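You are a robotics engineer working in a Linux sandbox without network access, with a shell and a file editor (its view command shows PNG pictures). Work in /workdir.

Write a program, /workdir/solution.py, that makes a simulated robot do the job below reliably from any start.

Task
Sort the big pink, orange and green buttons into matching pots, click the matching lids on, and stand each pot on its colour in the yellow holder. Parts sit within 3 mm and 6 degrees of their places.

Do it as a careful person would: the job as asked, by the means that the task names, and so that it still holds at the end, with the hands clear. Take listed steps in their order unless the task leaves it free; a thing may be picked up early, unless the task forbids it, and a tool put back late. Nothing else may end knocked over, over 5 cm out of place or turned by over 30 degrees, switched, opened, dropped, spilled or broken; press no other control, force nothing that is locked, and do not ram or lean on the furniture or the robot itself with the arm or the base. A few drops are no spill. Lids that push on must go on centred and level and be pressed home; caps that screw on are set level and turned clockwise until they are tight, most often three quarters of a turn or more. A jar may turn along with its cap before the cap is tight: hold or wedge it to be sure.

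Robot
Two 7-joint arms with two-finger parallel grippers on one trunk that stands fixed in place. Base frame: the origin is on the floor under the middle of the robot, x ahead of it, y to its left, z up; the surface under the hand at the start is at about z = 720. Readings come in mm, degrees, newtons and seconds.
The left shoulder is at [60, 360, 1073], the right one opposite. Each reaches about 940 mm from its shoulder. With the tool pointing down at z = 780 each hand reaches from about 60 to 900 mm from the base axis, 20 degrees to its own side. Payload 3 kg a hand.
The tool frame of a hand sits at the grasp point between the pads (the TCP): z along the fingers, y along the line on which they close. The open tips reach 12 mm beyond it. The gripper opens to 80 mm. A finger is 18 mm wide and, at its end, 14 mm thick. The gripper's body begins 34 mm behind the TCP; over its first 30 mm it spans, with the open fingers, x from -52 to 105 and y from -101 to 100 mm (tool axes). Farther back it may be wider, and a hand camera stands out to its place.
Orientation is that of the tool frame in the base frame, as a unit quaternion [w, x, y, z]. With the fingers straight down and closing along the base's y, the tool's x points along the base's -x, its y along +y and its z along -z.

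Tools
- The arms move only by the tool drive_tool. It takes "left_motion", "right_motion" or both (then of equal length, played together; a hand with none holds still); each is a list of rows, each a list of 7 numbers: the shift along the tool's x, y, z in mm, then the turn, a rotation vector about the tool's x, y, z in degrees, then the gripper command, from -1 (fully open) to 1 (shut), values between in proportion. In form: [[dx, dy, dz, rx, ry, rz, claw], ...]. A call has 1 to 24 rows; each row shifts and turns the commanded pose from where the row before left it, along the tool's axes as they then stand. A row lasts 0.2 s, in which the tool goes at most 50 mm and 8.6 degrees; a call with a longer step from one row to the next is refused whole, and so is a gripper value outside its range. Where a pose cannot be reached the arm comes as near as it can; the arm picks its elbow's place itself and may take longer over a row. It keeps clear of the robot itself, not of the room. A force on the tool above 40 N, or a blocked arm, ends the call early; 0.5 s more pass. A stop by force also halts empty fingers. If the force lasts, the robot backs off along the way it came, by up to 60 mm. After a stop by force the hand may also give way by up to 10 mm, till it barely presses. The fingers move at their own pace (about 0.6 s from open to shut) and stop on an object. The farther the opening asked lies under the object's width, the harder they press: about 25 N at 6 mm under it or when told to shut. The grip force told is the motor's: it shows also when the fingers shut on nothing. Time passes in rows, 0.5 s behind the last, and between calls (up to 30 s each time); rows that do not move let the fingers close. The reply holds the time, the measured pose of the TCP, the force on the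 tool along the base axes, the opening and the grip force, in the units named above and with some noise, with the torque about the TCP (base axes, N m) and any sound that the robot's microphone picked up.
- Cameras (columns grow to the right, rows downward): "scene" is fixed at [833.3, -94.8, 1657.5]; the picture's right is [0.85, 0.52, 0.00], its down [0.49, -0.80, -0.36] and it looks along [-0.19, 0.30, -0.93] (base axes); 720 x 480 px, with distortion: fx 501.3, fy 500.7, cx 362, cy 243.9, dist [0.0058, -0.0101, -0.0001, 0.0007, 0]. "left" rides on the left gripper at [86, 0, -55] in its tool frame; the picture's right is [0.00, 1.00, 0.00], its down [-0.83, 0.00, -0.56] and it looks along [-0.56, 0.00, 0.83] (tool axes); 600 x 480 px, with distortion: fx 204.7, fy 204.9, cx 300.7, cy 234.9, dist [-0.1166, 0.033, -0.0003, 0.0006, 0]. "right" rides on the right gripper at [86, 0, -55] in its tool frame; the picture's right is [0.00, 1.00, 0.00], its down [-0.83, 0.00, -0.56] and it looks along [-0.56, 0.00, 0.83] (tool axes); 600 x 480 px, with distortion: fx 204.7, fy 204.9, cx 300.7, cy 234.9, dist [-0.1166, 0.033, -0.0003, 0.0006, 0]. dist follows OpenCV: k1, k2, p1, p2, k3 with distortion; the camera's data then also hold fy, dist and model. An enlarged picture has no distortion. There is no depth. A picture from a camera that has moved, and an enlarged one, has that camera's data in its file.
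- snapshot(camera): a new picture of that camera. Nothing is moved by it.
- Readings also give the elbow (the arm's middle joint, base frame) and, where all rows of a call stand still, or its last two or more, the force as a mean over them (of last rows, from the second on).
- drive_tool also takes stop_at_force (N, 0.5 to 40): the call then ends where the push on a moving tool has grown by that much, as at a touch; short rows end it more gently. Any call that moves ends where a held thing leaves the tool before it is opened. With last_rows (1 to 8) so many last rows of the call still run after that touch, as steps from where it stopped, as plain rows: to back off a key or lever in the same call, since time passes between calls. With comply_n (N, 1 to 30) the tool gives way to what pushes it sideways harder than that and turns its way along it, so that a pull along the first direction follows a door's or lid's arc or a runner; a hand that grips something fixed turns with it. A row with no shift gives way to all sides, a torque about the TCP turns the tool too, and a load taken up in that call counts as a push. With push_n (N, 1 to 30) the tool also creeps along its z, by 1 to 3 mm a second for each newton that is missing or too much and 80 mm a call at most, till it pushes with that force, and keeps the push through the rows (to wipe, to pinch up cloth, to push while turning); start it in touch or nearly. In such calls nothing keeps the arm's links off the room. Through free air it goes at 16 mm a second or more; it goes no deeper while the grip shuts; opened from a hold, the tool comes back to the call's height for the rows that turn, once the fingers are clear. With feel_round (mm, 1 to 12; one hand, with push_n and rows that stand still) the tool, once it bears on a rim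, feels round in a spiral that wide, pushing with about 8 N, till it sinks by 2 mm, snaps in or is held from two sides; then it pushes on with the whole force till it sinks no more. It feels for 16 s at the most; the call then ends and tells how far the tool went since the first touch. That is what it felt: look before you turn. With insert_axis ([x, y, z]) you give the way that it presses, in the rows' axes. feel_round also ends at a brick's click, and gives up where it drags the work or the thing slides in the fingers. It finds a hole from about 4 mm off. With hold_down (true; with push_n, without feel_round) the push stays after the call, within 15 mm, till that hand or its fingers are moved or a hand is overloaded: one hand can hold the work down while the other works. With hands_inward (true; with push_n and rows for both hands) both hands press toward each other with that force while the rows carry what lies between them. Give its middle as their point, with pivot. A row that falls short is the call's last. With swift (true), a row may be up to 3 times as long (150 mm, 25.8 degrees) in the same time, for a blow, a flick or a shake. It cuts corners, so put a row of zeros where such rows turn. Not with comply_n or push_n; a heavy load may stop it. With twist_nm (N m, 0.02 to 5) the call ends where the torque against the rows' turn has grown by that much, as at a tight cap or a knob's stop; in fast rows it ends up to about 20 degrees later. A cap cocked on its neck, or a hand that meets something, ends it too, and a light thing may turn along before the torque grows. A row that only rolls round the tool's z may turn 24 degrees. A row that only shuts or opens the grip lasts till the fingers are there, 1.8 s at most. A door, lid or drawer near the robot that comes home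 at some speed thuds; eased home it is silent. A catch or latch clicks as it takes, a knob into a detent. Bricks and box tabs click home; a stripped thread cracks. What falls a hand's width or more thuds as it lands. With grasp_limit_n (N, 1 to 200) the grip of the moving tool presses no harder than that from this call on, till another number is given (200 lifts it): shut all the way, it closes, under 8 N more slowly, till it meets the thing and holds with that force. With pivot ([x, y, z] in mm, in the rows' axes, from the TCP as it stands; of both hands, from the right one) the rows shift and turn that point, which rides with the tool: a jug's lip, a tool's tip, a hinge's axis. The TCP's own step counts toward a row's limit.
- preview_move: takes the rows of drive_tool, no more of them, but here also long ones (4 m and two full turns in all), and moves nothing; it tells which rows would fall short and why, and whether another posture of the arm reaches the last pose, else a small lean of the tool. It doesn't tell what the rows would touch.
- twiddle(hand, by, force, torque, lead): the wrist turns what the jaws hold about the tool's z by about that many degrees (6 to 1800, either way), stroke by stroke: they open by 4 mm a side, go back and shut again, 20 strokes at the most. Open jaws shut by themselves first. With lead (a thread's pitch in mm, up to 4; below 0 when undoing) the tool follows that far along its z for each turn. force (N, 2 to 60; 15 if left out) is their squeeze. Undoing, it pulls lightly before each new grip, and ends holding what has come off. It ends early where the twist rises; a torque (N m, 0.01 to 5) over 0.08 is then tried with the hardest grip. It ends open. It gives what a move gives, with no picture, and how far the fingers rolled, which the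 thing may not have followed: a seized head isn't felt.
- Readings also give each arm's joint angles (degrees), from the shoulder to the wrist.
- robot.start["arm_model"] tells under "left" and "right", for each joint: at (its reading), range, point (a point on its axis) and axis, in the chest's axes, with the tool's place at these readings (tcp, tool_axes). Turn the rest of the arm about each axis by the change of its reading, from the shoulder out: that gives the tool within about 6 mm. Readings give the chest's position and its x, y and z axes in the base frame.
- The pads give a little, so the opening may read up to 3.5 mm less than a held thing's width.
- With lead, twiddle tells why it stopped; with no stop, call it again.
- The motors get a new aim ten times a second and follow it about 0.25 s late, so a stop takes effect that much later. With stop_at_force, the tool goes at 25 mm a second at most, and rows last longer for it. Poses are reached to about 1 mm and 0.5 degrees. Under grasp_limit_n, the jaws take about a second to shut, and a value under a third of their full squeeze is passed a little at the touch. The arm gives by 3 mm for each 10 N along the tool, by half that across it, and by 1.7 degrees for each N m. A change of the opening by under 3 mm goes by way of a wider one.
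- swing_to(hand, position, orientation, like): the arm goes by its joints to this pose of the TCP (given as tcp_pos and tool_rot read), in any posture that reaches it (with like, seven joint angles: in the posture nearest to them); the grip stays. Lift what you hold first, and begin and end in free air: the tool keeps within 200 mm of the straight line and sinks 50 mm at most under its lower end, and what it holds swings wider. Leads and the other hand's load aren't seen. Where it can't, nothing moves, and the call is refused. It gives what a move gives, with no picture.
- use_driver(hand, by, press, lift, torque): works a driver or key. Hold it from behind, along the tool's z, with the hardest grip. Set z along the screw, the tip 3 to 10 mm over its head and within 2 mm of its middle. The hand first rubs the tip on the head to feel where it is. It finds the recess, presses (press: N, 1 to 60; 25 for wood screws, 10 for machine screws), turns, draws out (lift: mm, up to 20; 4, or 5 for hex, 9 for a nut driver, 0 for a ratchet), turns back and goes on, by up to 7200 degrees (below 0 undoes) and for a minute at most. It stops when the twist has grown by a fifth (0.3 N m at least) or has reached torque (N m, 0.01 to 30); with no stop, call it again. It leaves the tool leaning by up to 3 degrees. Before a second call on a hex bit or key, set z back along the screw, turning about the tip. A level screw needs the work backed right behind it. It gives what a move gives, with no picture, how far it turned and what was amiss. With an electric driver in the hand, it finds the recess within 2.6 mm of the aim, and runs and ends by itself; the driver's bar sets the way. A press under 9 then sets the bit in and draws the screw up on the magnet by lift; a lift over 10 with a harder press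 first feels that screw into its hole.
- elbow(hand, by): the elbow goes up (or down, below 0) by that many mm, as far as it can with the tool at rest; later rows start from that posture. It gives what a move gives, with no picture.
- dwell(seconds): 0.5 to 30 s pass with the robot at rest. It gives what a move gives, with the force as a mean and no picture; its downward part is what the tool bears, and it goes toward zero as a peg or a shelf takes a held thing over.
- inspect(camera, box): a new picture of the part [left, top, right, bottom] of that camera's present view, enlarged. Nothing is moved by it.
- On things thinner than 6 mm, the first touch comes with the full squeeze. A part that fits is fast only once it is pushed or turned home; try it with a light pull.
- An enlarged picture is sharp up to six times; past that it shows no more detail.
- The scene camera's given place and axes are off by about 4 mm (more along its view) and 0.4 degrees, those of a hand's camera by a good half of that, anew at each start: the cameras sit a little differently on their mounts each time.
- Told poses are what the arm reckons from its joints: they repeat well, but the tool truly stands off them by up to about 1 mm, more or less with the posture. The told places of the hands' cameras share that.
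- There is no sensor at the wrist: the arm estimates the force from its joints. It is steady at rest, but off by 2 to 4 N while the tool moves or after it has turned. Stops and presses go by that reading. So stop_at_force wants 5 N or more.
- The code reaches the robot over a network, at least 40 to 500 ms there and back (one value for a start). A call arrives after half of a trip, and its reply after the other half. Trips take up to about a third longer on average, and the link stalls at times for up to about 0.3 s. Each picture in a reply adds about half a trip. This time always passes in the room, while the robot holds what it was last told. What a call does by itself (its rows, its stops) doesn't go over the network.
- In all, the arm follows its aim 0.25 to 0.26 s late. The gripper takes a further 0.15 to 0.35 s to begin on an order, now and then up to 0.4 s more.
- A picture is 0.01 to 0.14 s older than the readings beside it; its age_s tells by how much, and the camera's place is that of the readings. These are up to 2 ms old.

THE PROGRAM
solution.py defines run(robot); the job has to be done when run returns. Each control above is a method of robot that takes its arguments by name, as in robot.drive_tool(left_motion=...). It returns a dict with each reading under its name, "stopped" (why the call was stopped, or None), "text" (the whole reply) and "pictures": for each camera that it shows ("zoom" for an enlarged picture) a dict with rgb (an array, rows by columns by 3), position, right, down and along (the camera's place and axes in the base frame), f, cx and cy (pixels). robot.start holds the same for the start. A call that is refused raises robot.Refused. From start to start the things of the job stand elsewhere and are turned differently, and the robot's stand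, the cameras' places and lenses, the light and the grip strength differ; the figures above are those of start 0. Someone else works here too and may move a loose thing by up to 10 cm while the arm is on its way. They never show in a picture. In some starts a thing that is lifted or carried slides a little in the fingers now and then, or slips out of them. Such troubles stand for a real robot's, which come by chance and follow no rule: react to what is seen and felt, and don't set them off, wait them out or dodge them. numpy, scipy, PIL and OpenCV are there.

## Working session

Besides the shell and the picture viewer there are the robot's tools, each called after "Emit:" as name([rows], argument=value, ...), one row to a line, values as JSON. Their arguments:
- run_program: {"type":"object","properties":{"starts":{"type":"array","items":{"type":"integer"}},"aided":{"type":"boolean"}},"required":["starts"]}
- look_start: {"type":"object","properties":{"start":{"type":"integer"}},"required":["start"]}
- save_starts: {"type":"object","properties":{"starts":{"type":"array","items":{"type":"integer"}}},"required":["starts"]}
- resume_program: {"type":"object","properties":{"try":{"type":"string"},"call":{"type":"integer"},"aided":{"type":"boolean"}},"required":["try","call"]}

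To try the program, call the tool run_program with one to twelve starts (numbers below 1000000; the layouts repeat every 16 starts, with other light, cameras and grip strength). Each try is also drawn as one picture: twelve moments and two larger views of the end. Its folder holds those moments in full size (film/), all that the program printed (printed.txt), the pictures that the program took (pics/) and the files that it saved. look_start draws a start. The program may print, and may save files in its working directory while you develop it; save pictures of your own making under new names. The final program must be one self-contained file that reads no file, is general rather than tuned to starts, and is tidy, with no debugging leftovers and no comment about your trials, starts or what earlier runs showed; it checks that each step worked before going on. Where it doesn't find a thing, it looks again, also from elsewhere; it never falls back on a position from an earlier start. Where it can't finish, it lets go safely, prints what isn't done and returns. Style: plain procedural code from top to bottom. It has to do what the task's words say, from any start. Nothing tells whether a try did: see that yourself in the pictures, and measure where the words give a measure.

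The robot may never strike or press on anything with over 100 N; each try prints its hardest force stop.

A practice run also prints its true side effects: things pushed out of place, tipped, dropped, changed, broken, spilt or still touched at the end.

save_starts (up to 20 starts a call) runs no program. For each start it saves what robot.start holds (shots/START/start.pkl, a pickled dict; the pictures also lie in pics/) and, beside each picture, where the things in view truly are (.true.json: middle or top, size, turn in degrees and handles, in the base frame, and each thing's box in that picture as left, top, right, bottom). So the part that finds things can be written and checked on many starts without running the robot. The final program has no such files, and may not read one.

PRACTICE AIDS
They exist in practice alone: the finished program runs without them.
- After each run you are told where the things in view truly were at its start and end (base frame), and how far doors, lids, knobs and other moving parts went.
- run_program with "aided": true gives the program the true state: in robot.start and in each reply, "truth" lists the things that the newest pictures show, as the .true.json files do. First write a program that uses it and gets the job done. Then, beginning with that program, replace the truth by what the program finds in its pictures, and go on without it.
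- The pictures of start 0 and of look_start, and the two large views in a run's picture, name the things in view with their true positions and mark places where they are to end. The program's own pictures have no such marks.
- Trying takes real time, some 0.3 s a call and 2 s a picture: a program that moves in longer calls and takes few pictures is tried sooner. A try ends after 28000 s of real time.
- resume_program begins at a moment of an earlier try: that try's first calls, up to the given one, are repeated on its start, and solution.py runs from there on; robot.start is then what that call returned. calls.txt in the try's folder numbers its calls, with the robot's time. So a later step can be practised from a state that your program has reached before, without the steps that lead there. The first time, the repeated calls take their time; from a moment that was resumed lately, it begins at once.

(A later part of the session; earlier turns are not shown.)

```bash
cd /workdir && sed -n 860,1310p solution.py
```

```text
    return sorted(zip(merits, rooms, aims), key=lambda stance: -stance[0])


def best_carry(world, thing, start, end, start_maps, end_maps):
    """The best hand and aims for taking a thing from one place to another; None if no hand reaches both."""
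    best = None
    for hand, lean in itertools.product(HANDS, LEANS):
        heading = aim_of(world, hand)[3]
        takes = stances(world, start_maps, hand, thing, start, lean)
        puts = takes and stances(world, end_maps, hand, thing, end, lean)
        for take, put in itertools.product(takes, puts):
            merit = take[0] + put[0] - 0.004 * abs(take[2][3] - heading) - 0.01 * abs(take[2][3] - put[2][3])
            if best is None or merit > best["merit"]:
                best = {"merit": merit, "hand": hand, "take": take[2], "put": put[2], "room": take[1]}
    return best


def floor_under(world, place):
    return TABLE + TRAY_FLOOR * (lookup(world["tray"], [place], 0)[0] < 0)


def free_spots(world, maps, thing, between):
    """Level places with room for a thing, the roomiest and least out of the way between two places first."""
    spare = np.minimum(maps[0][1], -distance_from(world["table"]) + 25) - RADIUS[thing["kind"]]
    worth = np.minimum(spare, 28) - 0.03 * (gap(GRID, between[0]) + gap(GRID, between[1]))
    worth -= 0.2 * np.maximum(np.maximum(gap(GRID, SHOULDER["left"]), gap(GRID, SHOULDER["right"])) - 765, 0)
    worth[spare < 8] = -np.inf
    spots = []
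    while len(spots) < 6 and np.isfinite(worth.max()):
        cell = np.unravel_index(worth.argmax(), worth.shape)
        spots.append(np.array([*GRID[cell], floor_under(world, GRID[cell]), 0, 0]))
        worth[gap(GRID, GRID[cell]) < 35] = -np.inf
    return spots


def plan(world, thing, target):
    """How to carry a thing to its target or, if no one grip does for both ends, to a free spot on the way.

    None if the fingers have no room to take it.
    """
    maps, target_maps = room_maps(world, thing), room_maps(world, thing, target)
    start, end = thing["pose"], target["pose"] + [0, 0, SEAT[thing["kind"]], 0, 0]
    direct = best_carry(world, thing, start, end, maps, target_maps)
    options = [(direct["merit"], {**direct, "direct": True})] if direct else []
    if not direct or direct["merit"] < 6:
        for i, spot in enumerate(free_spots(world, maps, thing, (start, end))):
            first = best_carry(world, thing, start, spot, maps, maps)
            second = best_carry(world, thing, spot, end, maps, target_maps)
            if first and second:
                options.append((first["merit"] + second["merit"] - 25 - 0.3 * i, {**first, "direct": False}))
    options = [option for option in options if option[1]["room"] >= ENOUGH_ROOM]
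    return max(options, key=lambda option: option[0])[1] if options else None


def plan_righting(world, thing):
    """How to take a thing that lies aslant across its level diameter and set it down so that it falls level."""
    maps, pose, leans = room_maps(world, thing), thing["pose"], range(-48, 37, 12)
    spots, options = free_spots(world, maps, thing, (pose, pose)), []
    for hand in HANDS:
        takes = [s for lean in leans for s in stances(world, maps, hand, thing, pose, lean) if s[1] >= ENOUGH_ROOM]
        puts = [(s[0] - 0.3 * i, s[2]) for i, spot in enumerate(spots) for lean in leans
                for s in stances(world, maps, hand, thing, spot, lean)[:3]]
        for (merit, _, take), (put_merit, put) in itertools.product(takes, puts):
            across, along = box_frame(pose[3:], 0, [np.cos(np.radians(take[3])), np.sin(np.radians(take[3]))])
            left = abs(along + take[4] - put[4])
            merit += put_merit - abs(across) - 0.15 * left - max(left - 35, 0) - 0.01 * abs(take[3] - put[3])
            if abs(across) < 15:
                options.append({"merit": merit, "hand": hand, "take": take, "put": put, "direct": False})
    return max(options, key=lambda option: option["merit"], default=None)


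def plan_slide(world, thing):
    """Where to press on a thing and how to shift it, so that the fingers then have room; None if there is no way."""
    maps, points, radius = room_maps(world, thing), shell(thing["kind"], thing["pose"]), RADIUS[thing["kind"]]
    start = np.array([*points.mean(0)[:2], points[:, 2].min(), 0, 0])
    hand = min(HANDS, key=lambda h: gap(start, SHOULDER[h]))
    spare = np.minimum(maps[0][1], -distance_from(world["table"]) + radius + 5)
    least = min(lookup(spare, [start])[0], radius + 2) - 2
    options = []
    for far, angle, lean in itertools.product((15, 25, 40), np.radians(range(0, 360, 15)), (0, -22)):
        end = start + [far * np.cos(angle), far * np.sin(angle), 0, 0, 0]
        if lookup(spare, np.linspace(start, end, 10)).min() > least:
            options += [(stance[0] - 0.05 * far, end) for stance in stances(world, maps, hand, thing, end, lean)[:1]]
    top = at_height(start, points[:, 2].max() - GRIP_HEIGHT[thing["kind"]])
    aims = np.array([stance[2] for lean in LEANS for stance in stances(world, maps, hand, thing, top, lean)])
    if not options or not len(aims):
        return None
    shift = max(options, key=lambda option: option[0])[1] - start
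    aims += 3 * unit(shift)
    rooms = np.minimum(room(maps, aims, 0), room(maps, aims + shift, 0))
    press = aims[(np.minimum(rooms, 8) - 0.2 * np.abs(aims[:, 4])).argmax()]
    return {"hand": hand, "press": press, "depth": 0.6 * np.ptp(points[:, 2]), "shift": shift, "end": start + shift}


def detour(world, thing, start, end):
    """A place to go by, so that a carried thing passes over the bare table rather than over pots and rims."""
    risk = 1 + 10.0 * (distance_from(world["table"]) > 0)
    risk += 6 * (outside_holder(world["things"]) < RADIUS[thing["kind"]])
    risk += 2 * (room_maps(world, thing)[0][1] < RADIUS[thing["kind"]])
    for pot in select(world, "pot"):
        risk += 10 * (pot["colour"] != thing["colour"]) * np.clip((55 - gap(GRID, pot["pose"])) / 15, 0, 1)
    vias = np.vstack([GRID[::10, ::10].reshape(-1, 2), (start[:2] + end[:2]) / 2])
    shares = np.linspace(0, 1, 40)[:, None, None]
    cost = sum(lookup(risk, p[:2] + shares * (vias - p[:2])).mean(0) * gap(vias, p) for p in (start, end))
    via = vias[cost.argmin()]
    share = gap(via, start) / (gap(via, start) + gap(via, end) + 1e-9)
    return np.array([*via, *(start + share * (end - start))[2:]])


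# ---------------------------------------------------------------- handling

def look_at(world, hand, thing, aim, slants=(30, 90)):
    """A close picture of a thing, taken from near this aim; None if the hand does not get there."""
    if move(world, hand, viewpoint(world, hand, at_height(aim, SAFE_Z), thing, slants)):
        return close_picture(world, hand, shell(thing["kind"], thing["pose"], 12))
    return None


def confirm(world, hand, thing, aim):
    """Whether a close look shows a thing where it is thought to be."""
    pic = look_at(world, hand, thing, aim)
    return pic is not None and locate(pic, thing)


def approach(world, hand, thing, aim, opening):
    """Look at a thing from close by and stop over it, at the aim moved along with what was seen."""
    park(world, HANDS[1 - HANDS.index(hand)])
    if wound_up(world, hand):
        park(world, hand)
    rise(world, hand)
    world[hand]["opening"] = opening
    before = thing["pose"]
    if not confirm(world, hand, thing, aim):
        return False
    over = at_height(aim + thing["pose"] - before, SAFE_Z - 5)
    return move(world, hand, over, speed=100) and settle(world, hand, 1.2)


def pick(world, hand, thing, aim):
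    """Grip a thing; a lid that was not heard to click is pressed home before its pot is lifted by it."""
    if not approach(world, hand, thing, aim, OPENING[thing["kind"]]):
        return False
    if not descend(world, hand, aim[2], 7):
        if height_of(world, hand) > aim[2] + 2.5:
            return False
        rise(world, hand, height_of(world, hand) + 1.2)
    set_opening(world, hand, 0)
    world[hand]["held"] = thing
    note_grip(world, hand, thing["pose"])
    world[hand]["foot"][1] = 0
    if holding(world, hand) and thing["kind"] == "closed" and thing["colour"] not in world["clicked"]:
        press_home(world, hand, aim[2])
    return holding(world, hand)


def press_home(world, hand, z):
    """Press the held lid down on its pot; True if it is heard to click."""
    world["heard"] = ""
    descend(world, hand, z - 15, 18, speed=5)
    if "snap" in world["heard"]:
        world["clicked"].add(world[hand]["held"]["colour"])
    ease_off(world, hand)
    return "snap" in world["heard"]


def ease_off(world, hand):
    """Stop pushing down, so that the hand stays where it is when it lets go."""
    rise(world, hand, height_of(world, hand))


def let_go(world, hand):
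    """Open the fingers, if they are on something, and take the hand up."""
    if world[hand]["held"]:
        ease_off(world, hand)
        set_opening(world, hand, OPENING[world[hand]["held"]["kind"]])
        world[hand]["held"] = None
    rise(world, hand)


def carry(world, hand, aim, target):
    """Lift the held thing over all else and bring it to an aim, or to where it lets the target be seen."""
    thing = world[hand]["held"]
    z = SAFE_Z + GRIP_HEIGHT[thing["kind"]] - 2
    if not (rise(world, hand, z) and holding(world, hand)):
        return False
    goal = viewpoint(world, hand, at_height(aim, z), target) if target else at_height(aim, z)
    return move(world, hand, detour(world, thing, aim_of(world, hand), goal), goal, speed=130) and holding(world, hand)


def check_grip(world, hand, pic):
    """See how the held thing sits by now; it has sunk or tipped only where that fits clearly better."""
    kind, colour = world[hand]["held"]["kind"], world[hand]["held"]["colour"]
    poses = [fit([pic], kind, colour, held_pose(world[hand], *measured(world, hand)), reaches=(7, 5, 3, 2, 1))]
    poses += [fit([pic], kind, colour, poses[0], count, (5, 3, 2, 1, 1)) for count in (3, 5)]
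    changes = np.linalg.norm((poses - poses[0]) * [2, 2, 2, 1, 1], axis=1)
    scores = [match(pic, kind, colour, pose, 0.6) - 0.08 * i - 0.01 * changes[i] for i, pose in enumerate(poses)]
    pose = poses[np.nan_to_num(scores).argmax()]
    if not match(pic, kind, colour, pose) > 0.6:
        return False
    note_grip(world, hand, pose)
    return tilt(pose) < 15


def aim_to_place(world, hand, foot):
    """The aim that brings the held thing there, level."""
    arm, aim = world[hand], aim_of(world, hand)
    level = np.degrees(np.arctan2(-arm["axis"][0], -arm["axis"][2]))
    if abs(level - aim[4]) > 2 and arm["held"]["kind"] != "button":
        aim[4] = level
    aim[:3] = foot - tool_turn(aim).apply(arm["foot"])
    return aim


def set_down(world, hand, aim):
    """Carry the held thing to an aim, lower it till it stands and let it go; False if it met something."""
    thing = world[hand]["held"]
    if not carry(world, hand, aim, None):
        return False
    settle(world, hand, 1.2)
    descend(world, hand, aim[2] + 0.7, 6)
    pose = held_pose(world[hand], *measured(world, hand))
    if not holding(world, hand) or shell(thing["kind"], pose)[:, 2].min() > floor_under(world, aim) + 7:
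        return False
    thing["pose"] = np.array([*pose[:2], floor_under(world, aim), 0, 0])
    let_go(world, hand)
    return True


def count_in(world, hand, pot):
    """Look into a pot, if need be from further sides, and count its buttons; True if they have become more."""
    aim, before = aim_of(world, hand), world["potted"][pot["colour"]]
    for aside in ((0, 0), (0, 45), (0, -45)):
        pic = look_at(world, hand, pot, aim + np.pad(aside, (0, 3)), (12, 24))
        count = stack_count(pic, pot) if pic else 0
        if count > before:
            world["potted"][pot["colour"]] = count
            return True
    return False


def put_in_pot(world, hand, aim, pot):
    """Let the held button go in the mouth of its pot, and see that it lies in there."""
    button = world[hand]["held"]
    z = max(aim[2], pot["pose"][2] + HEIGHT["pot"] + 1.5 - tool_turn(aim).apply(underside(0))[:, 2].min())
    if not settle(world, hand, 1.5):
        return False
    descend(world, hand, z, 7)
    if not holding(world, hand) or height_of(world, hand) > z + 3:
        return False
    let_go(world, hand)
    world["things"] = [t for t in world["things"] if t is not button]
    return count_in(world, hand, pot)


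def click_on(world, hand, aim, pot):
    """Press the held lid on its pot till it clicks, and see that the pot is closed."""
    lid = world[hand]["held"]
    if not (descend(world, hand, aim[2] + 10, 7) and holding(world, hand)):
        return False
    if not (settle(world, hand, 0.7) and press_home(world, hand, aim[2])):
        return False
    let_go(world, hand)
    world["things"] = [t for t in world["things"] if t is not lid]
    pot["kind"] = "closed"
    return confirm(world, hand, pot, aim)


def stand_in(world, hand, aim, hole):
    """Lower the held pot into its hole, feeling for it if it meets the rim, and see that it stands there."""
    pot = world[hand]["held"]
    over_rim = aim[2] - HOLE_FLOOR + HEIGHT["hole"] + 3
    if not (descend(world, hand, over_rim, 7) and holding(world, hand) and settle(world, hand, 0.6)):
        return False
    descend(world, hand, aim[2] - 2, 7, speed=6)
    if height_of(world, hand) > aim[2] + 4:
        down = measured(world, hand)[1].inv().apply([0, 0, -1]).tolist()
        drive(world, {hand: [np.zeros(6)] * 12}, push_n=8, feel_round=3, insert_axis=down)
        resume_from_reading(world, hand)
    if height_of(world, hand) > aim[2] + 8:
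        return False
    let_go(world, hand)
    pot.update(kind="stood", pose=hole["pose"])
    return confirm(world, hand, pot, aim)


FINISH = {"button": put_in_pot, "lid": click_on, "closed": stand_in}


def deliver(world, hand, target):
    """Look at the held thing and its target together, and put the one to the other."""
    kind = world[hand]["held"]["kind"]
    points = shell(kind, held_pose(world[hand], *measured(world, hand)), 8)
    pic = close_picture(world, hand, np.vstack([points, shell(target["kind"], target["pose"], 10)]))
    if not (check_grip(world, hand, pic) and locate(pic, target)):
        return False
    aim = aim_to_place(world, hand, target["pose"][:3] + [0, 0, SEAT[kind]])
    if not (move(world, hand, at_height(aim, aim[2] + 24), speed=100) and holding(world, hand)):
        return False
    return FINISH[kind](world, hand, aim, target)


def slide_free(world, thing):
    """Draw a thing that the fingers cannot get round to a roomier place, with shut fingertips on its top."""
    route = plan_slide(world, thing)
    if route is None:
        return False
    hand, aim = route["hand"], route["press"]
    if not (approach(world, hand, thing, aim, 0) and descend(world, hand, aim[2] + 3, 7)):
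        return False
    touched = not descend(world, hand, aim[2] - route["depth"], 5, speed=5)
    if not touched:
        return False
    step = np.pad(tool_turn(aim).inv().apply(route["shift"][:3]) / 14, (0, 3))
    drive(world, {hand: [np.zeros(6)] * 3 + [step] * 14}, push_n=4)
    resume_from_reading(world, hand)
    thing["pose"] = route["end"]
    return rise(world, hand)


def put_back(world, hand, taken):
    """Set the held thing down where it was taken or, if something is there by now, on a free spot."""
    thing = world[hand]["held"]
    if set_down(world, hand, taken) or not holding(world, hand):
        return
    maps = room_maps(world)
    aims = [stance[2] for spot in free_spots(world, maps, thing, (taken, taken))
            for stance in stances(world, maps, hand, thing, spot, taken[4])[:1]]
    if aims:
        set_down(world, hand, aims[0])


def transfer(world, thing, target):
    """Bring a thing one step nearer to its target; False if that did not go as planned."""
    route = plan_righting(world, thing) if tilt(thing["pose"]) else plan(world, thing, target)
    if route is None:
        return slide_free(world, thing)
    hand = route["hand"]
    done = pick(world, hand, thing, route["take"])
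    if route["direct"]:
        done = done and carry(world, hand, route["put"], target) and deliver(world, hand, target)
    else:
        done = done and set_down(world, hand, route["put"])
    if not done:
        world[hand]["failed"] += [route["take"], route["put"]]
        if holding(world, hand):
            put_back(world, hand, route["take"])
        let_go(world, hand)
    return done


# ---------------------------------------------------------------- the job

STAGES = {"button": "pot", "lid": "pot", "closed": "hole"}
NAMES = {"button": "button", "lid": "lid", "pot": "pot", "closed": "pot"}
ROUNDS, TRIES, SEARCHES = 30, 8, 3


def begin(robot):
    """What the program knows of the robot and the table; it is kept up to date as the job goes on."""
    world = {"robot": robot, "reply": robot.start, "heard": "", "sweeps": 0, "things": [], "places": [],
             "buttons": Counter(), "potted": Counter(), "failures": Counter(), "searches": Counter(),
             "clicked": set(), "mounts": {hand: np.zeros(6) for hand in HANDS}}
    for hand in HANDS:
        at, turn = measured(world, hand)
        pic = prepare(robot.start["pictures"][hand], hand)
        lens = {"eye": turn.inv().apply(pic["eye"] - at), "axes": turn.inv().apply(pic["axes"]), "focal": pic["focal"],
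                "centre": pic["centre"], "dist": pic["dist"], "size": pic["size"]}
        world[hand] = {"at": at, "turn": turn, "opening": 60.0, "held": None, "failed": [], "lens": lens}
    return world


def recount(world, pot):
    """Look into a pot again, with the hand that does so best."""
    maps, over = room_maps(world), pot["pose"] + [0, 0, TALL + 10, 0, 0]
    route = best_carry(world, {"kind": "button"}, over, over, maps, maps)
    if route and approach(world, route["hand"], pot, route["take"], OPENING["button"]):
        count_in(world, route["hand"], pot)


def take_stock(world):
    """What is missing and not yet given up; a button may have fallen into its pot."""
    for kind, colour in missing(world):
        for pot in select(world, "pot", colour) if kind == "button" else []:
            recount(world, pot)
    for colour in COLOURS:
        seen = world["potted"][colour] + len(select(world, "button", colour))
        world["buttons"][colour] = max(world["buttons"][colour], seen)
    world["searches"] = Counter({lost: world["searches"][lost] + 1 for lost in missing(world)})
    return [lost for lost, searches in world["searches"].items() if searches < SEARCHES]


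def jobs_of(world, kind):
    """The things of this kind with their targets: the least tried, then the nearest first."""
    failures = {colour: world["failures"][kind, colour] for colour in COLOURS}
    jobs = [(thing, target) for thing in select(world, kind) for target in select(world, STAGES[kind], thing["colour"])
            if failures[thing["colour"]] < TRIES and not tilt(target["pose"])]
    return sorted(jobs, key=lambda job: (failures[job[0]["colour"]] // 2, gap(job[0]["pose"], job[1]["pose"])))


def work_off(world, kind):
    """Bring the things of this kind to their targets, till something does not go as planned."""
    for _ in range(3 * len(select(world, kind))):
        jobs = jobs_of(world, kind)
        if not jobs:
            return
        if not transfer(world, *jobs[0]):
            world["failures"][kind, jobs[0][0]["colour"]] += 1
            return


def do_job(world):
    """Look over the table and work at the first step that is not done, till none is left or none can be done."""
    for _ in range(ROUNDS):
        if not any(survey(world) for _ in range(SEARCHES)):
            return
        sought = take_stock(world)
        kind = next((kind for kind in STAGES if select(world, kind) or kind in dict(sought)), None)
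        if kind and jobs_of(world, kind):
            work_off(world, kind)
        elif not sought:
            return


def report(world):
    undone = ["%s button is not in its pot" % thing["colour"] for thing in select(world, "button")]
    undone += ["%s lid is not on its pot" % thing["colour"] for thing in select(world, "lid")]
    undone += ["%s pot is not in the holder" % colour for colour in COLOURS if not select(world, "stood", colour)]
    undone += ["%s %s was not found" % (colour, NAMES[kind]) for kind, colour in missing(world)]
    print("Not done: " + "; ".join(undone) if undone else "Done: all pots are filled, closed and in the holder.")


def run(robot):
    world = begin(robot)
    try:
        do_job(world)
    except robot.Refused as refusal:
        print("A move was refused:", refusal)
    for hand in HANDS:
        resume_from_reading(world, hand)
        if holding(world, hand):
            descend(world, hand, TABLE + TIP + 2, 6)
        let_go(world, hand)
        park(world, hand)
    report(world)
```

Emit:
run_program(starts=[2000,2001,2002,2003,2004,2005,2006,2007], aided=false)

```text
start 2000: the program ran to its end; ended at 627 s after 356 calls; force stops 0; side effects: none; picture: runs/015_start2000/film.png
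truly, at the start (base frame, mm): pot holder middle [791.0, 124.0, 730.0], turned -93.0 degrees; coat button middle [759.0, 279.0, 724.0], turned 105.0 degrees; coat button middle [653.0, 297.0, 728.0], turned 65.0 degrees; coat button middle [595.0, 233.0, 728.0], turned 64.0 degrees; coat button middle [736.0, 400.0, 724.0], turned -87.0 degrees; coat button middle [674.0, 411.0, 724.0], turned -82.0 degrees; coat button middle [773.0, -63.0, 724.0], turned 133.0 degrees; coat button middle [581.0, 352.0, 724.0], turned -3.0 degrees; coat button middle [825.0, 290.0, 724.0], turned 163.0 degrees; coat button middle [795.0, 390.0, 724.0], turned -132.0 degrees; button pot middle [701.0, 35.0, 735.0], turned -73.0 degrees; button pot middle [715.0, -126.0, 735.0], turned 83.0 degrees; button pot middle [709.0, -55.0, 735.0], turned -93.0 degrees; pot lid middle [601.0, -138.0, 725.0], turned -82.0 degrees; pot lid middle [579.0, -45.0, 725.0], turned -88.0 degrees; pot lid middle [582.0, 40.0, 725.0], turned -54.0 degrees
truly, at the end (base frame, mm): pot holder middle [791.0, 124.0, 730.0], turned -93.0 degrees; coat button middle [791.0, 124.0, 733.0], turned 57.0 degrees; coat button middle [795.0, 127.0, 740.0], turned 119.0 degrees; coat button middle [788.0, 58.0, 740.0], turned -127.0 degrees; button pot middle [795.0, 193.0, 740.0], turned -71.0 degrees; button pot middle [791.0, 125.0, 740.0], turned 36.0 degrees; button pot middle [787.0, 57.0, 740.0], turned -89.0 degrees; pot lid middle [795.0, 193.0, 754.0], turned -83.0 degrees; pot lid middle [791.0, 125.0, 754.0], turned -153.0 degrees; pot lid middle [787.0, 57.0, 754.0], turned -63.0 degrees; sorting tub middle [885.0, 570.0, 740.0], turned -6.0 degrees; coat button middle [654.0, 241.0, 728.0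], turned -6.0 degrees; sorting tub lid middle [885.0, 425.0, 723.0], turned -6.0 degrees; shallow button tub middle [652.0, 215.0, 727.0], turned -90.0 degrees; coat button middle [701.0, 190.0, 728.0], turned -5.0 degrees; 11 mm shirt button middle [912.0, 324.0, 724.0], turned -86.0 degrees
Done: all pots are filled, closed and in the holder.

start 2001: the program ran to its end; ended at 667 s after 413 calls; force stops 0; side effects: none; picture: runs/015_start2001/film.png
truly, at the start (base frame, mm): pot holder middle [848.0, 139.0, 730.0], turned -86.0 degrees; coat button middle [639.0, 306.0, 728.0], turned 120.0 degrees; coat button middle [766.0, 418.0, 724.0], turned -120.0 degrees; coat button middle [601.0, -61.0, 724.0], turned -25.0 degrees; coat button middle [687.0, 402.0, 724.0], turned -168.0 degrees; coat button middle [727.0, -110.0, 724.0], turned 78.0 degrees; coat button middle [602.0, 139.0, 724.0], turned 138.0 degrees; coat button middle [658.0, 242.0, 728.0], turned -113.0 degrees; coat button middle [841.0, 330.0, 724.0], turned 110.0 degrees; coat button middle [734.0, 296.0, 728.0], turned -126.0 degrees; button pot middle [737.0, 36.0, 735.0], turned -123.0 degrees; button pot middle [834.0, -148.0, 735.0], turned 111.0 degrees; button pot middle [739.0, -42.0, 735.0], turned -59.0 degrees; pot lid middle [611.0, -139.0, 725.0], turned -96.0 degrees; pot lid middle [662.0, -48.0, 725.0], turned -84.0 degrees; pot lid middle [632.0, 32.0, 725.0], turned -96.0 degrees
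truly, at the end (base frame, mm): pot holder middle [849.0, 139.0, 730.0], turned -86.0 degrees; coat button middle [855.0, 71.0, 733.0], turned 0.0 degrees; coat button middle [850.0, 142.0, 733.0], turned 79.0 degrees; coat button middle [858.0, 70.0, 740.0], turned -103.0 degrees; button pot middle [844.0, 207.0, 740.0], turned -120.0 degrees; button pot middle [848.0, 140.0, 740.0], turned 116.0 degrees; button pot middle [854.0, 71.0, 740.0], turned -36.0 degrees; pot lid middle [844.0, 207.0, 754.0], turned -58.0 degrees; pot lid middle [848.0, 140.0, 754.0], turned -78.0 degrees; pot lid middle [854.0, 71.0, 754.0], turned -76.0 degrees; coat button middle [705.0, 240.0, 728.0], turned -7.0 degrees; shallow button tub middle [703.0, 215.0, 727.0], turned -90.0 degrees; sorting tub middle [935.0, 570.0, 740.0], turned -6.0 degrees; sorting tub lid middle [935.0, 425.0, 723.0], turned -6.0 degrees; coat button middle [751.0, 189.0, 728.0], turned -6.0 degrees; coat button middle [656.0, 139.0, 728.0], turned -47.0 degrees
Done: all pots are filled, closed and in the holder.

start 2002: the program ran to its end; ended at 682 s after 424 calls; force stops 0; side effects: none; picture: runs/015_start2002/film.png
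truly, at the start (base frame, mm): pot holder middle [843.0, 42.0, 730.0], turned -88.0 degrees; coat button middle [598.0, 128.0, 724.0], turned -36.0 degrees; coat button middle [880.0, 197.0, 724.0], turned 78.0 degrees; coat button middle [687.0, 202.0, 728.0], turned -112.0 degrees; coat button middle [618.0, 279.0, 724.0], turned -82.0 degrees; coat button middle [708.0, -29.0, 724.0], turned -92.0 degrees; coat button middle [659.0, -40.0, 724.0], turned -171.0 degrees; coat button middle [786.0, 287.0, 724.0], turned 14.0 degrees; coat button middle [822.0, 228.0, 724.0], turned 70.0 degrees; coat button middle [707.0, 325.0, 724.0], turned -130.0 degrees; button pot middle [735.0, -100.0, 735.0], turned -92.0 degrees; button pot middle [843.0, -235.0, 735.0], turned -97.0 degrees; button pot middle [814.0, -152.0, 735.0], turned 11.0 degrees; pot lid middle [645.0, -251.0, 725.0], turned -4.0 degrees; pot lid middle [736.0, -202.0, 725.0], turned -60.0 degrees; pot lid middle [639.0, -126.0, 725.0], turned -93.0 degrees
truly, at the end (base frame, mm): pot holder middle [844.0, 42.0, 730.0], turned -87.0 degrees; coat button middle [841.0, 109.0, 740.0], turned 79.0 degrees; coat button middle [838.0, 112.0, 733.0], turned -173.0 degrees; button pot middle [841.0, 110.0, 740.0], turned -93.0 degrees; button pot middle [845.0, 42.0, 740.0], turned -100.0 degrees; pot lid middle [841.0, 110.0, 754.0], turned -7.0 degrees; pot lid middle [845.0, 42.0, 754.0], turned -61.0 degrees; pot lid middle [848.0, -25.0, 754.0], turned -63.0 degrees; sorting tub middle [935.0, 470.0, 740.0], turned -6.0 degrees; sorting tub lid middle [935.0, 325.0, 723.0], turned -6.0 degrees; coat button middle [704.0, 141.0, 728.0], turned -6.0 degrees
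Done: all pots are filled, closed and in the holder.

start 2003: the program ran to its end; ended at 563 s after 357 calls; force stops 0; side effects: none; picture: runs/015_start2003/film.png
truly, at the start (base frame, mm): pot holder middle [742.0, 75.0, 730.0], turned -90.0 degrees; coat button middle [732.0, 267.0, 724.0], turned 40.0 degrees; coat button middle [498.0, 83.0, 724.0], turned -159.0 degrees; coat button middle [603.0, 294.0, 724.0], turned -174.0 degrees; coat button middle [636.0, -49.0, 724.0], turned -34.0 degrees; coat button middle [602.0, 141.0, 728.0], turned -27.0 degrees; coat button middle [559.0, -92.0, 724.0], turned -95.0 degrees; coat button middle [542.0, 323.0, 724.0], turned -175.0 degrees; coat button middle [495.0, 184.0, 724.0], turned -163.0 degrees; coat button middle [664.0, 11.0, 724.0], turned -71.0 degrees; button pot middle [698.0, -99.0, 735.0], turned 16.0 degrees; button pot middle [639.0, -202.0, 735.0], turned -114.0 degrees; button pot middle [541.0, -170.0, 735.0], turned -78.0 degrees; pot lid middle [728.0, -185.0, 725.0], turned -89.0 degrees; pot lid middle [623.0, -126.0, 725.0], turned 177.0 degrees; pot lid middle [538.0, -18.0, 725.0], turned -138.0 degrees
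truly, at the end (base frame, mm): pot holder middle [742.0, 75.0, 730.0], turned -90.0 degrees; coat button middle [743.0, 8.0, 733.0], turned -33.0 degrees; coat button middle [742.0, 77.0, 733.0], turned -37.0 degrees; coat button middle [742.0, 6.0, 740.0], turned -68.0 degrees; button pot middle [741.0, 143.0, 740.0], turned 15.0 degrees; button pot middle [741.0, 76.0, 740.0], turned -109.0 degrees; button pot middle [742.0, 7.0, 740.0], turned -77.0 degrees; pot lid middle [741.0, 143.0, 754.0], turned -89.0 degrees; pot lid middle [741.0, 76.0, 754.0], turned -178.0 degrees; pot lid middle [742.0, 7.0, 754.0], turned -140.0 degrees; sorting tub middle [835.0, 520.0, 740.0], turned -6.0 degrees; sorting tub lid middle [835.0, 375.0, 723.0], turned -6.0 degrees; coat button middle [604.0, 191.0, 728.0], turned -6.0 degrees; shallow button tub middle [602.0, 165.0, 727.0], turned -90.0 degrees; 11 mm shirt button middle [862.0, 274.0, 724.0], turned -86.0 degrees; shirt button tub lid middle [880.0, 260.0, 759.0], turned -82.0 degrees
Done: all pots are filled, closed and in the holder.

start 2004: the program ran to its end; ended at 641 s after 404 calls; force stops 0; side effects: none; picture: runs/015_start2004/film.png
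truly, at the start (base frame, mm): pot holder middle [792.0, 75.0, 730.0], turned -90.0 degrees; coat button middle [585.0, -8.0, 724.0], turned 83.0 degrees; coat button middle [550.0, 49.0, 724.0], turned 8.0 degrees; coat button middle [550.0, 145.0, 724.0], turned 136.0 degrees; coat button middle [714.0, 3.0, 724.0], turned 91.0 degrees; coat button middle [683.0, 401.0, 724.0], turned 163.0 degrees; coat button middle [705.0, 225.0, 728.0], turned -176.0 degrees; coat button middle [794.0, 268.0, 724.0], turned -3.0 degrees; coat button middle [656.0, 257.0, 728.0], turned 36.0 degrees; coat button middle [699.0, 89.0, 728.0], turned -6.0 degrees; button pot middle [652.0, -26.0, 735.0], turned -144.0 degrees; button pot middle [774.0, -117.0, 735.0], turned -102.0 degrees; button pot middle [695.0, -104.0, 735.0], turned -96.0 degrees; pot lid middle [604.0, -174.0, 725.0], turned 98.0 degrees; pot lid middle [610.0, -102.0, 725.0], turned -90.0 degrees; pot lid middle [705.0, -178.0, 725.0], turned 93.0 degrees
truly, at the end (base frame, mm): pot holder middle [792.0, 75.0, 730.0], turned -90.0 degrees; coat button middle [793.0, 76.0, 733.0], turned 145.0 degrees; button pot middle [792.0, 143.0, 740.0], turned -146.0 degrees; button pot middle [792.0, 76.0, 740.0], turned -43.0 degrees; button pot middle [791.0, 7.0, 740.0], turned -97.0 degrees; pot lid middle [792.0, 143.0, 754.0], turned 94.0 degrees; pot lid middle [792.0, 76.0, 754.0], turned -31.0 degrees; pot lid middle [791.0, 7.0, 754.0], turned 92.0 degrees; sorting tub lid middle [885.0, 375.0, 723.0], turned -6.0 degrees; coat button middle [654.0, 191.0, 728.0], turned -6.0 degrees; shallow button tub middle [652.0, 165.0, 727.0], turned -90.0 degrees; coat button middle [701.0, 140.0, 728.0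], turned -5.0 degrees; 11 mm shirt button middle [912.0, 274.0, 724.0], turned -86.0 degrees; shirt button tub lid middle [930.0, 260.0, 759.0], turned -82.0 degrees
Done: all pots are filled, closed and in the holder.

start 2005: the program ran to its end; ended at 696 s after 368 calls; force stops 0; side effects: none; picture: runs/015_start2005/film.png
truly, at the start (base frame, mm): pot holder middle [804.0, 125.0, 730.0], turned -88.0 degrees; coat button middle [642.0, 444.0, 724.0], turned 41.0 degrees; coat button middle [791.0, 271.0, 724.0], turned 126.0 degrees; coat button middle [785.0, 381.0, 724.0], turned 80.0 degrees; coat button middle [554.0, 171.0, 724.0], turned -106.0 degrees; coat button middle [760.0, -68.0, 724.0], turned 85.0 degrees; coat button middle [586.0, 368.0, 724.0], turned 63.0 degrees; coat button middle [726.0, 426.0, 724.0], turned 108.0 degrees; coat button middle [607.0, 210.0, 728.0], turned -21.0 degrees; coat button middle [699.0, 139.0, 728.0], turned -6.0 degrees; button pot middle [707.0, 37.0, 735.0], turned -173.0 degrees; button pot middle [706.0, -141.0, 735.0], turned -114.0 degrees; button pot middle [677.0, -41.0, 735.0], turned -69.0 degrees; pot lid middle [578.0, -23.0, 725.0], turned -80.0 degrees; pot lid middle [787.0, -138.0, 725.0], turned -91.0 degrees; pot lid middle [618.0, 51.0, 725.0], turned -5.0 degrees
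truly, at the end (base frame, mm): pot holder middle [804.0, 125.0, 730.0], turned -88.0 degrees; coat button middle [807.0, 57.0, 740.0], turned -150.0 degrees; coat button middle [802.0, 126.0, 733.0], turned 90.0 degrees; coat button middle [807.0, 57.0, 733.0], turned -52.0 degrees; button pot middle [803.0, 193.0, 740.0], turned -172.0 degrees; button pot middle [805.0, 126.0, 740.0], turned -112.0 degrees; button pot middle [807.0, 57.0, 740.0], turned -112.0 degrees; pot lid middle [803.0, 193.0, 754.0], turned -80.0 degrees; pot lid middle [805.0, 126.0, 754.0], turned -88.0 degrees; pot lid middle [807.0, 57.0, 754.0], turned -46.0 degrees; sorting tub middle [885.0, 570.0, 740.0], turned -6.0 degrees; coat button middle [654.0, 241.0, 728.0], turned -6.0 degrees; sorting tub lid middle [885.0, 425.0, 723.0], turned -6.0 degrees; shallow button tub middle [652.0, 215.0, 727.0], turned -90.0 degrees; coat button middle [701.0, 190.0, 728.0], turned -5.0 degrees; 11 mm shirt button middle [912.0, 324.0, 724.0], turned -86.0 degrees
Done: all pots are filled, closed and in the holder.

start 2006: the program ran to its end; ended at 640 s after 443 calls; force stops 0; side effects: none; picture: runs/015_start2006/film.png
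truly, at the start (base frame, mm): pot holder middle [792.0, 74.0, 730.0], turned -89.0 degrees; coat button middle [585.0, 337.0, 724.0], turned -42.0 degrees; coat button middle [671.0, -134.0, 724.0], turned -99.0 degrees; coat button middle [785.0, -136.0, 724.0], turned 169.0 degrees; coat button middle [551.0, 269.0, 724.0], turned -96.0 degrees; coat button middle [767.0, 364.0, 724.0], turned -18.0 degrees; coat button middle [587.0, 140.0, 728.0], turned 84.0 degrees; coat button middle [674.0, 366.0, 724.0], turned 53.0 degrees; coat button middle [820.0, 244.0, 724.0], turned -119.0 degrees; coat button middle [699.0, 89.0, 728.0], turned -6.0 degrees; button pot middle [747.0, -75.0, 735.0], turned 7.0 degrees; button pot middle [734.0, -204.0, 735.0], turned -140.0 degrees; button pot middle [710.0, 3.0, 735.0], turned 126.0 degrees; pot lid middle [631.0, -209.0, 725.0], turned 44.0 degrees; pot lid middle [590.0, -125.0, 725.0], turned -157.0 degrees; pot lid middle [631.0, -6.0, 725.0], turned 71.0 degrees
truly, at the end (base frame, mm): pot holder middle [793.0, 74.0, 730.0], turned -90.0 degrees; coat button middle [793.0, 8.0, 733.0], turned -10.0 degrees; button pot middle [793.0, 143.0, 740.0], turned 5.0 degrees; button pot middle [793.0, 74.0, 740.0], turned -33.0 degrees; button pot middle [793.0, 7.0, 740.0], turned 123.0 degrees; pot lid middle [793.0, 143.0, 754.0], turned 43.0 degrees; pot lid middle [793.0, 74.0, 754.0], turned -48.0 degrees; pot lid middle [793.0, 7.0, 754.0], turned 72.0 degrees; sorting tub lid middle [885.0, 375.0, 723.0], turned -6.0 degrees; coat button middle [654.0, 191.0, 728.0], turned -6.0 degrees; shallow button tub middle [652.0, 165.0, 727.0], turned -90.0 degrees; coat button middle [701.0, 140.0, 728.0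], turned -5.0 degrees; 11 mm shirt button middle [912.0, 274.0, 724.0], turned -86.0 degrees; shirt button tub lid middle [930.0, 260.0, 759.0], turned -82.0 degrees
Done: all pots are filled, closed and in the holder.

start 2007: the program ran to its end; ended at 660 s after 407 calls; force stops 0; side effects: none; picture: runs/015_start2007/film.png
truly, at the start (base frame, mm): pot holder middle [849.0, 74.0, 730.0], turned -84.0 degrees; coat button middle [738.0, 383.0, 724.0], turned 166.0 degrees; coat button middle [803.0, 338.0, 724.0], turned -93.0 degrees; coat button middle [597.0, -103.0, 724.0], turned -73.0 degrees; coat button middle [600.0, 152.0, 724.0], turned -111.0 degrees; coat button middle [598.0, 78.0, 724.0], turned -17.0 degrees; coat button middle [649.0, -78.0, 724.0], turned -133.0 degrees; coat button middle [677.0, 335.0, 724.0], turned 35.0 degrees; coat button middle [865.0, 216.0, 724.0], turned -5.0 degrees; coat button middle [753.0, -210.0, 724.0], turned 93.0 degrees; button pot middle [750.0, -12.0, 735.0], turned 32.0 degrees; button pot middle [827.0, -205.0, 735.0], turned 20.0 degrees; button pot middle [797.0, -95.0, 735.0], turned -64.0 degrees; pot lid middle [626.0, -197.0, 725.0], turned 39.0 degrees; pot lid middle [715.0, -111.0, 725.0], turned -5.0 degrees; pot lid middle [637.0, -6.0, 725.0], turned -81.0 degrees
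truly, at the end (base frame, mm): pot holder middle [849.0, 74.0, 730.0], turned -85.0 degrees; coat button middle [847.0, 141.0, 740.0], turned -91.0 degrees; coat button middle [844.0, 142.0, 733.0], turned -131.0 degrees; button pot middle [843.0, 142.0, 740.0], turned 33.0 degrees; button pot middle [850.0, 75.0, 740.0], turned 17.0 degrees; pot lid middle [843.0, 142.0, 754.0], turned 39.0 degrees; pot lid middle [850.0, 75.0, 754.0], turned -5.0 degrees; pot lid middle [856.0, 7.0, 754.0], turned -86.0 degrees; sorting tub middle [935.0, 520.0, 740.0], turned -6.0 degrees; coat button middle [704.0, 191.0, 728.0], turned -6.0 degrees; sorting tub lid middle [935.0, 375.0, 723.0], turned -6.0 degrees; shallow button tub middle [702.0, 165.0, 727.0], turned -90.0 degrees
Done: all pots are filled, closed and in the holder.
```

View /workdir/runs/015_start2001/film.png

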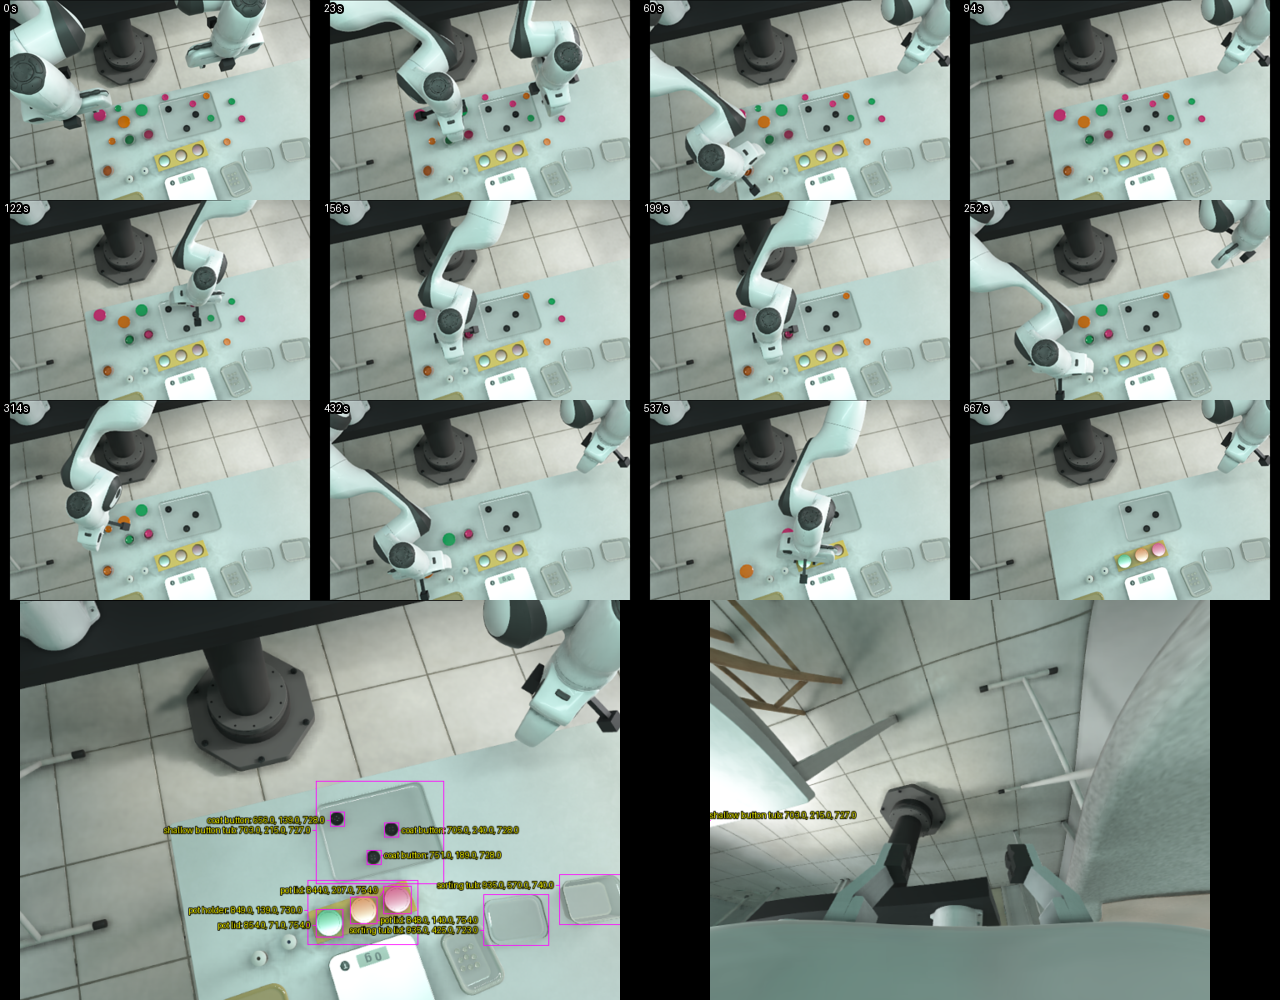

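```bash
cd /workdir && ls runs/015_start2001 runs/015_start2001/film; head -5 runs/015_start2001/calls.txt | cut -c1-400; for d in runs/015_start*; do echo $d snapshots $(grep -c snapshot $d/calls.txt) inspects $(grep -c inspect $d/calls.txt); done; grep -ih -E "slip|left the|leaves|thud" runs/015_start*/calls.txt | cut -c1-300 | head
```

```text
runs/015_start2001:
calls.txt
film
film.png
pics
printed.txt
solution.py

runs/015_start2001/film:
00_0s.png
01_23s.png
02_60s.png
03_94s.png
04_122s.png
05_156s.png
06_199s.png
07_252s.png
08_314s.png
09_432s.png
10_537s.png
11_667s.png
1 2.4 s drive_tool
2 5.4 s drive_tool
3 8.4 s drive_tool
4 8.5 s snapshot
5 8.7 s snapshot
runs/015_start2000 snapshots 72 inspects 45
runs/015_start2001 snapshots 72 inspects 49
runs/015_start2002 snapshots 72 inspects 49
runs/015_start2003 snapshots 72 inspects 45
runs/015_start2004 snapshots 90 inspects 46
runs/015_start2005 snapshots 72 inspects 45
runs/015_start2006 snapshots 108 inspects 47
runs/015_start2007 snapshots 72 inspects 48
```

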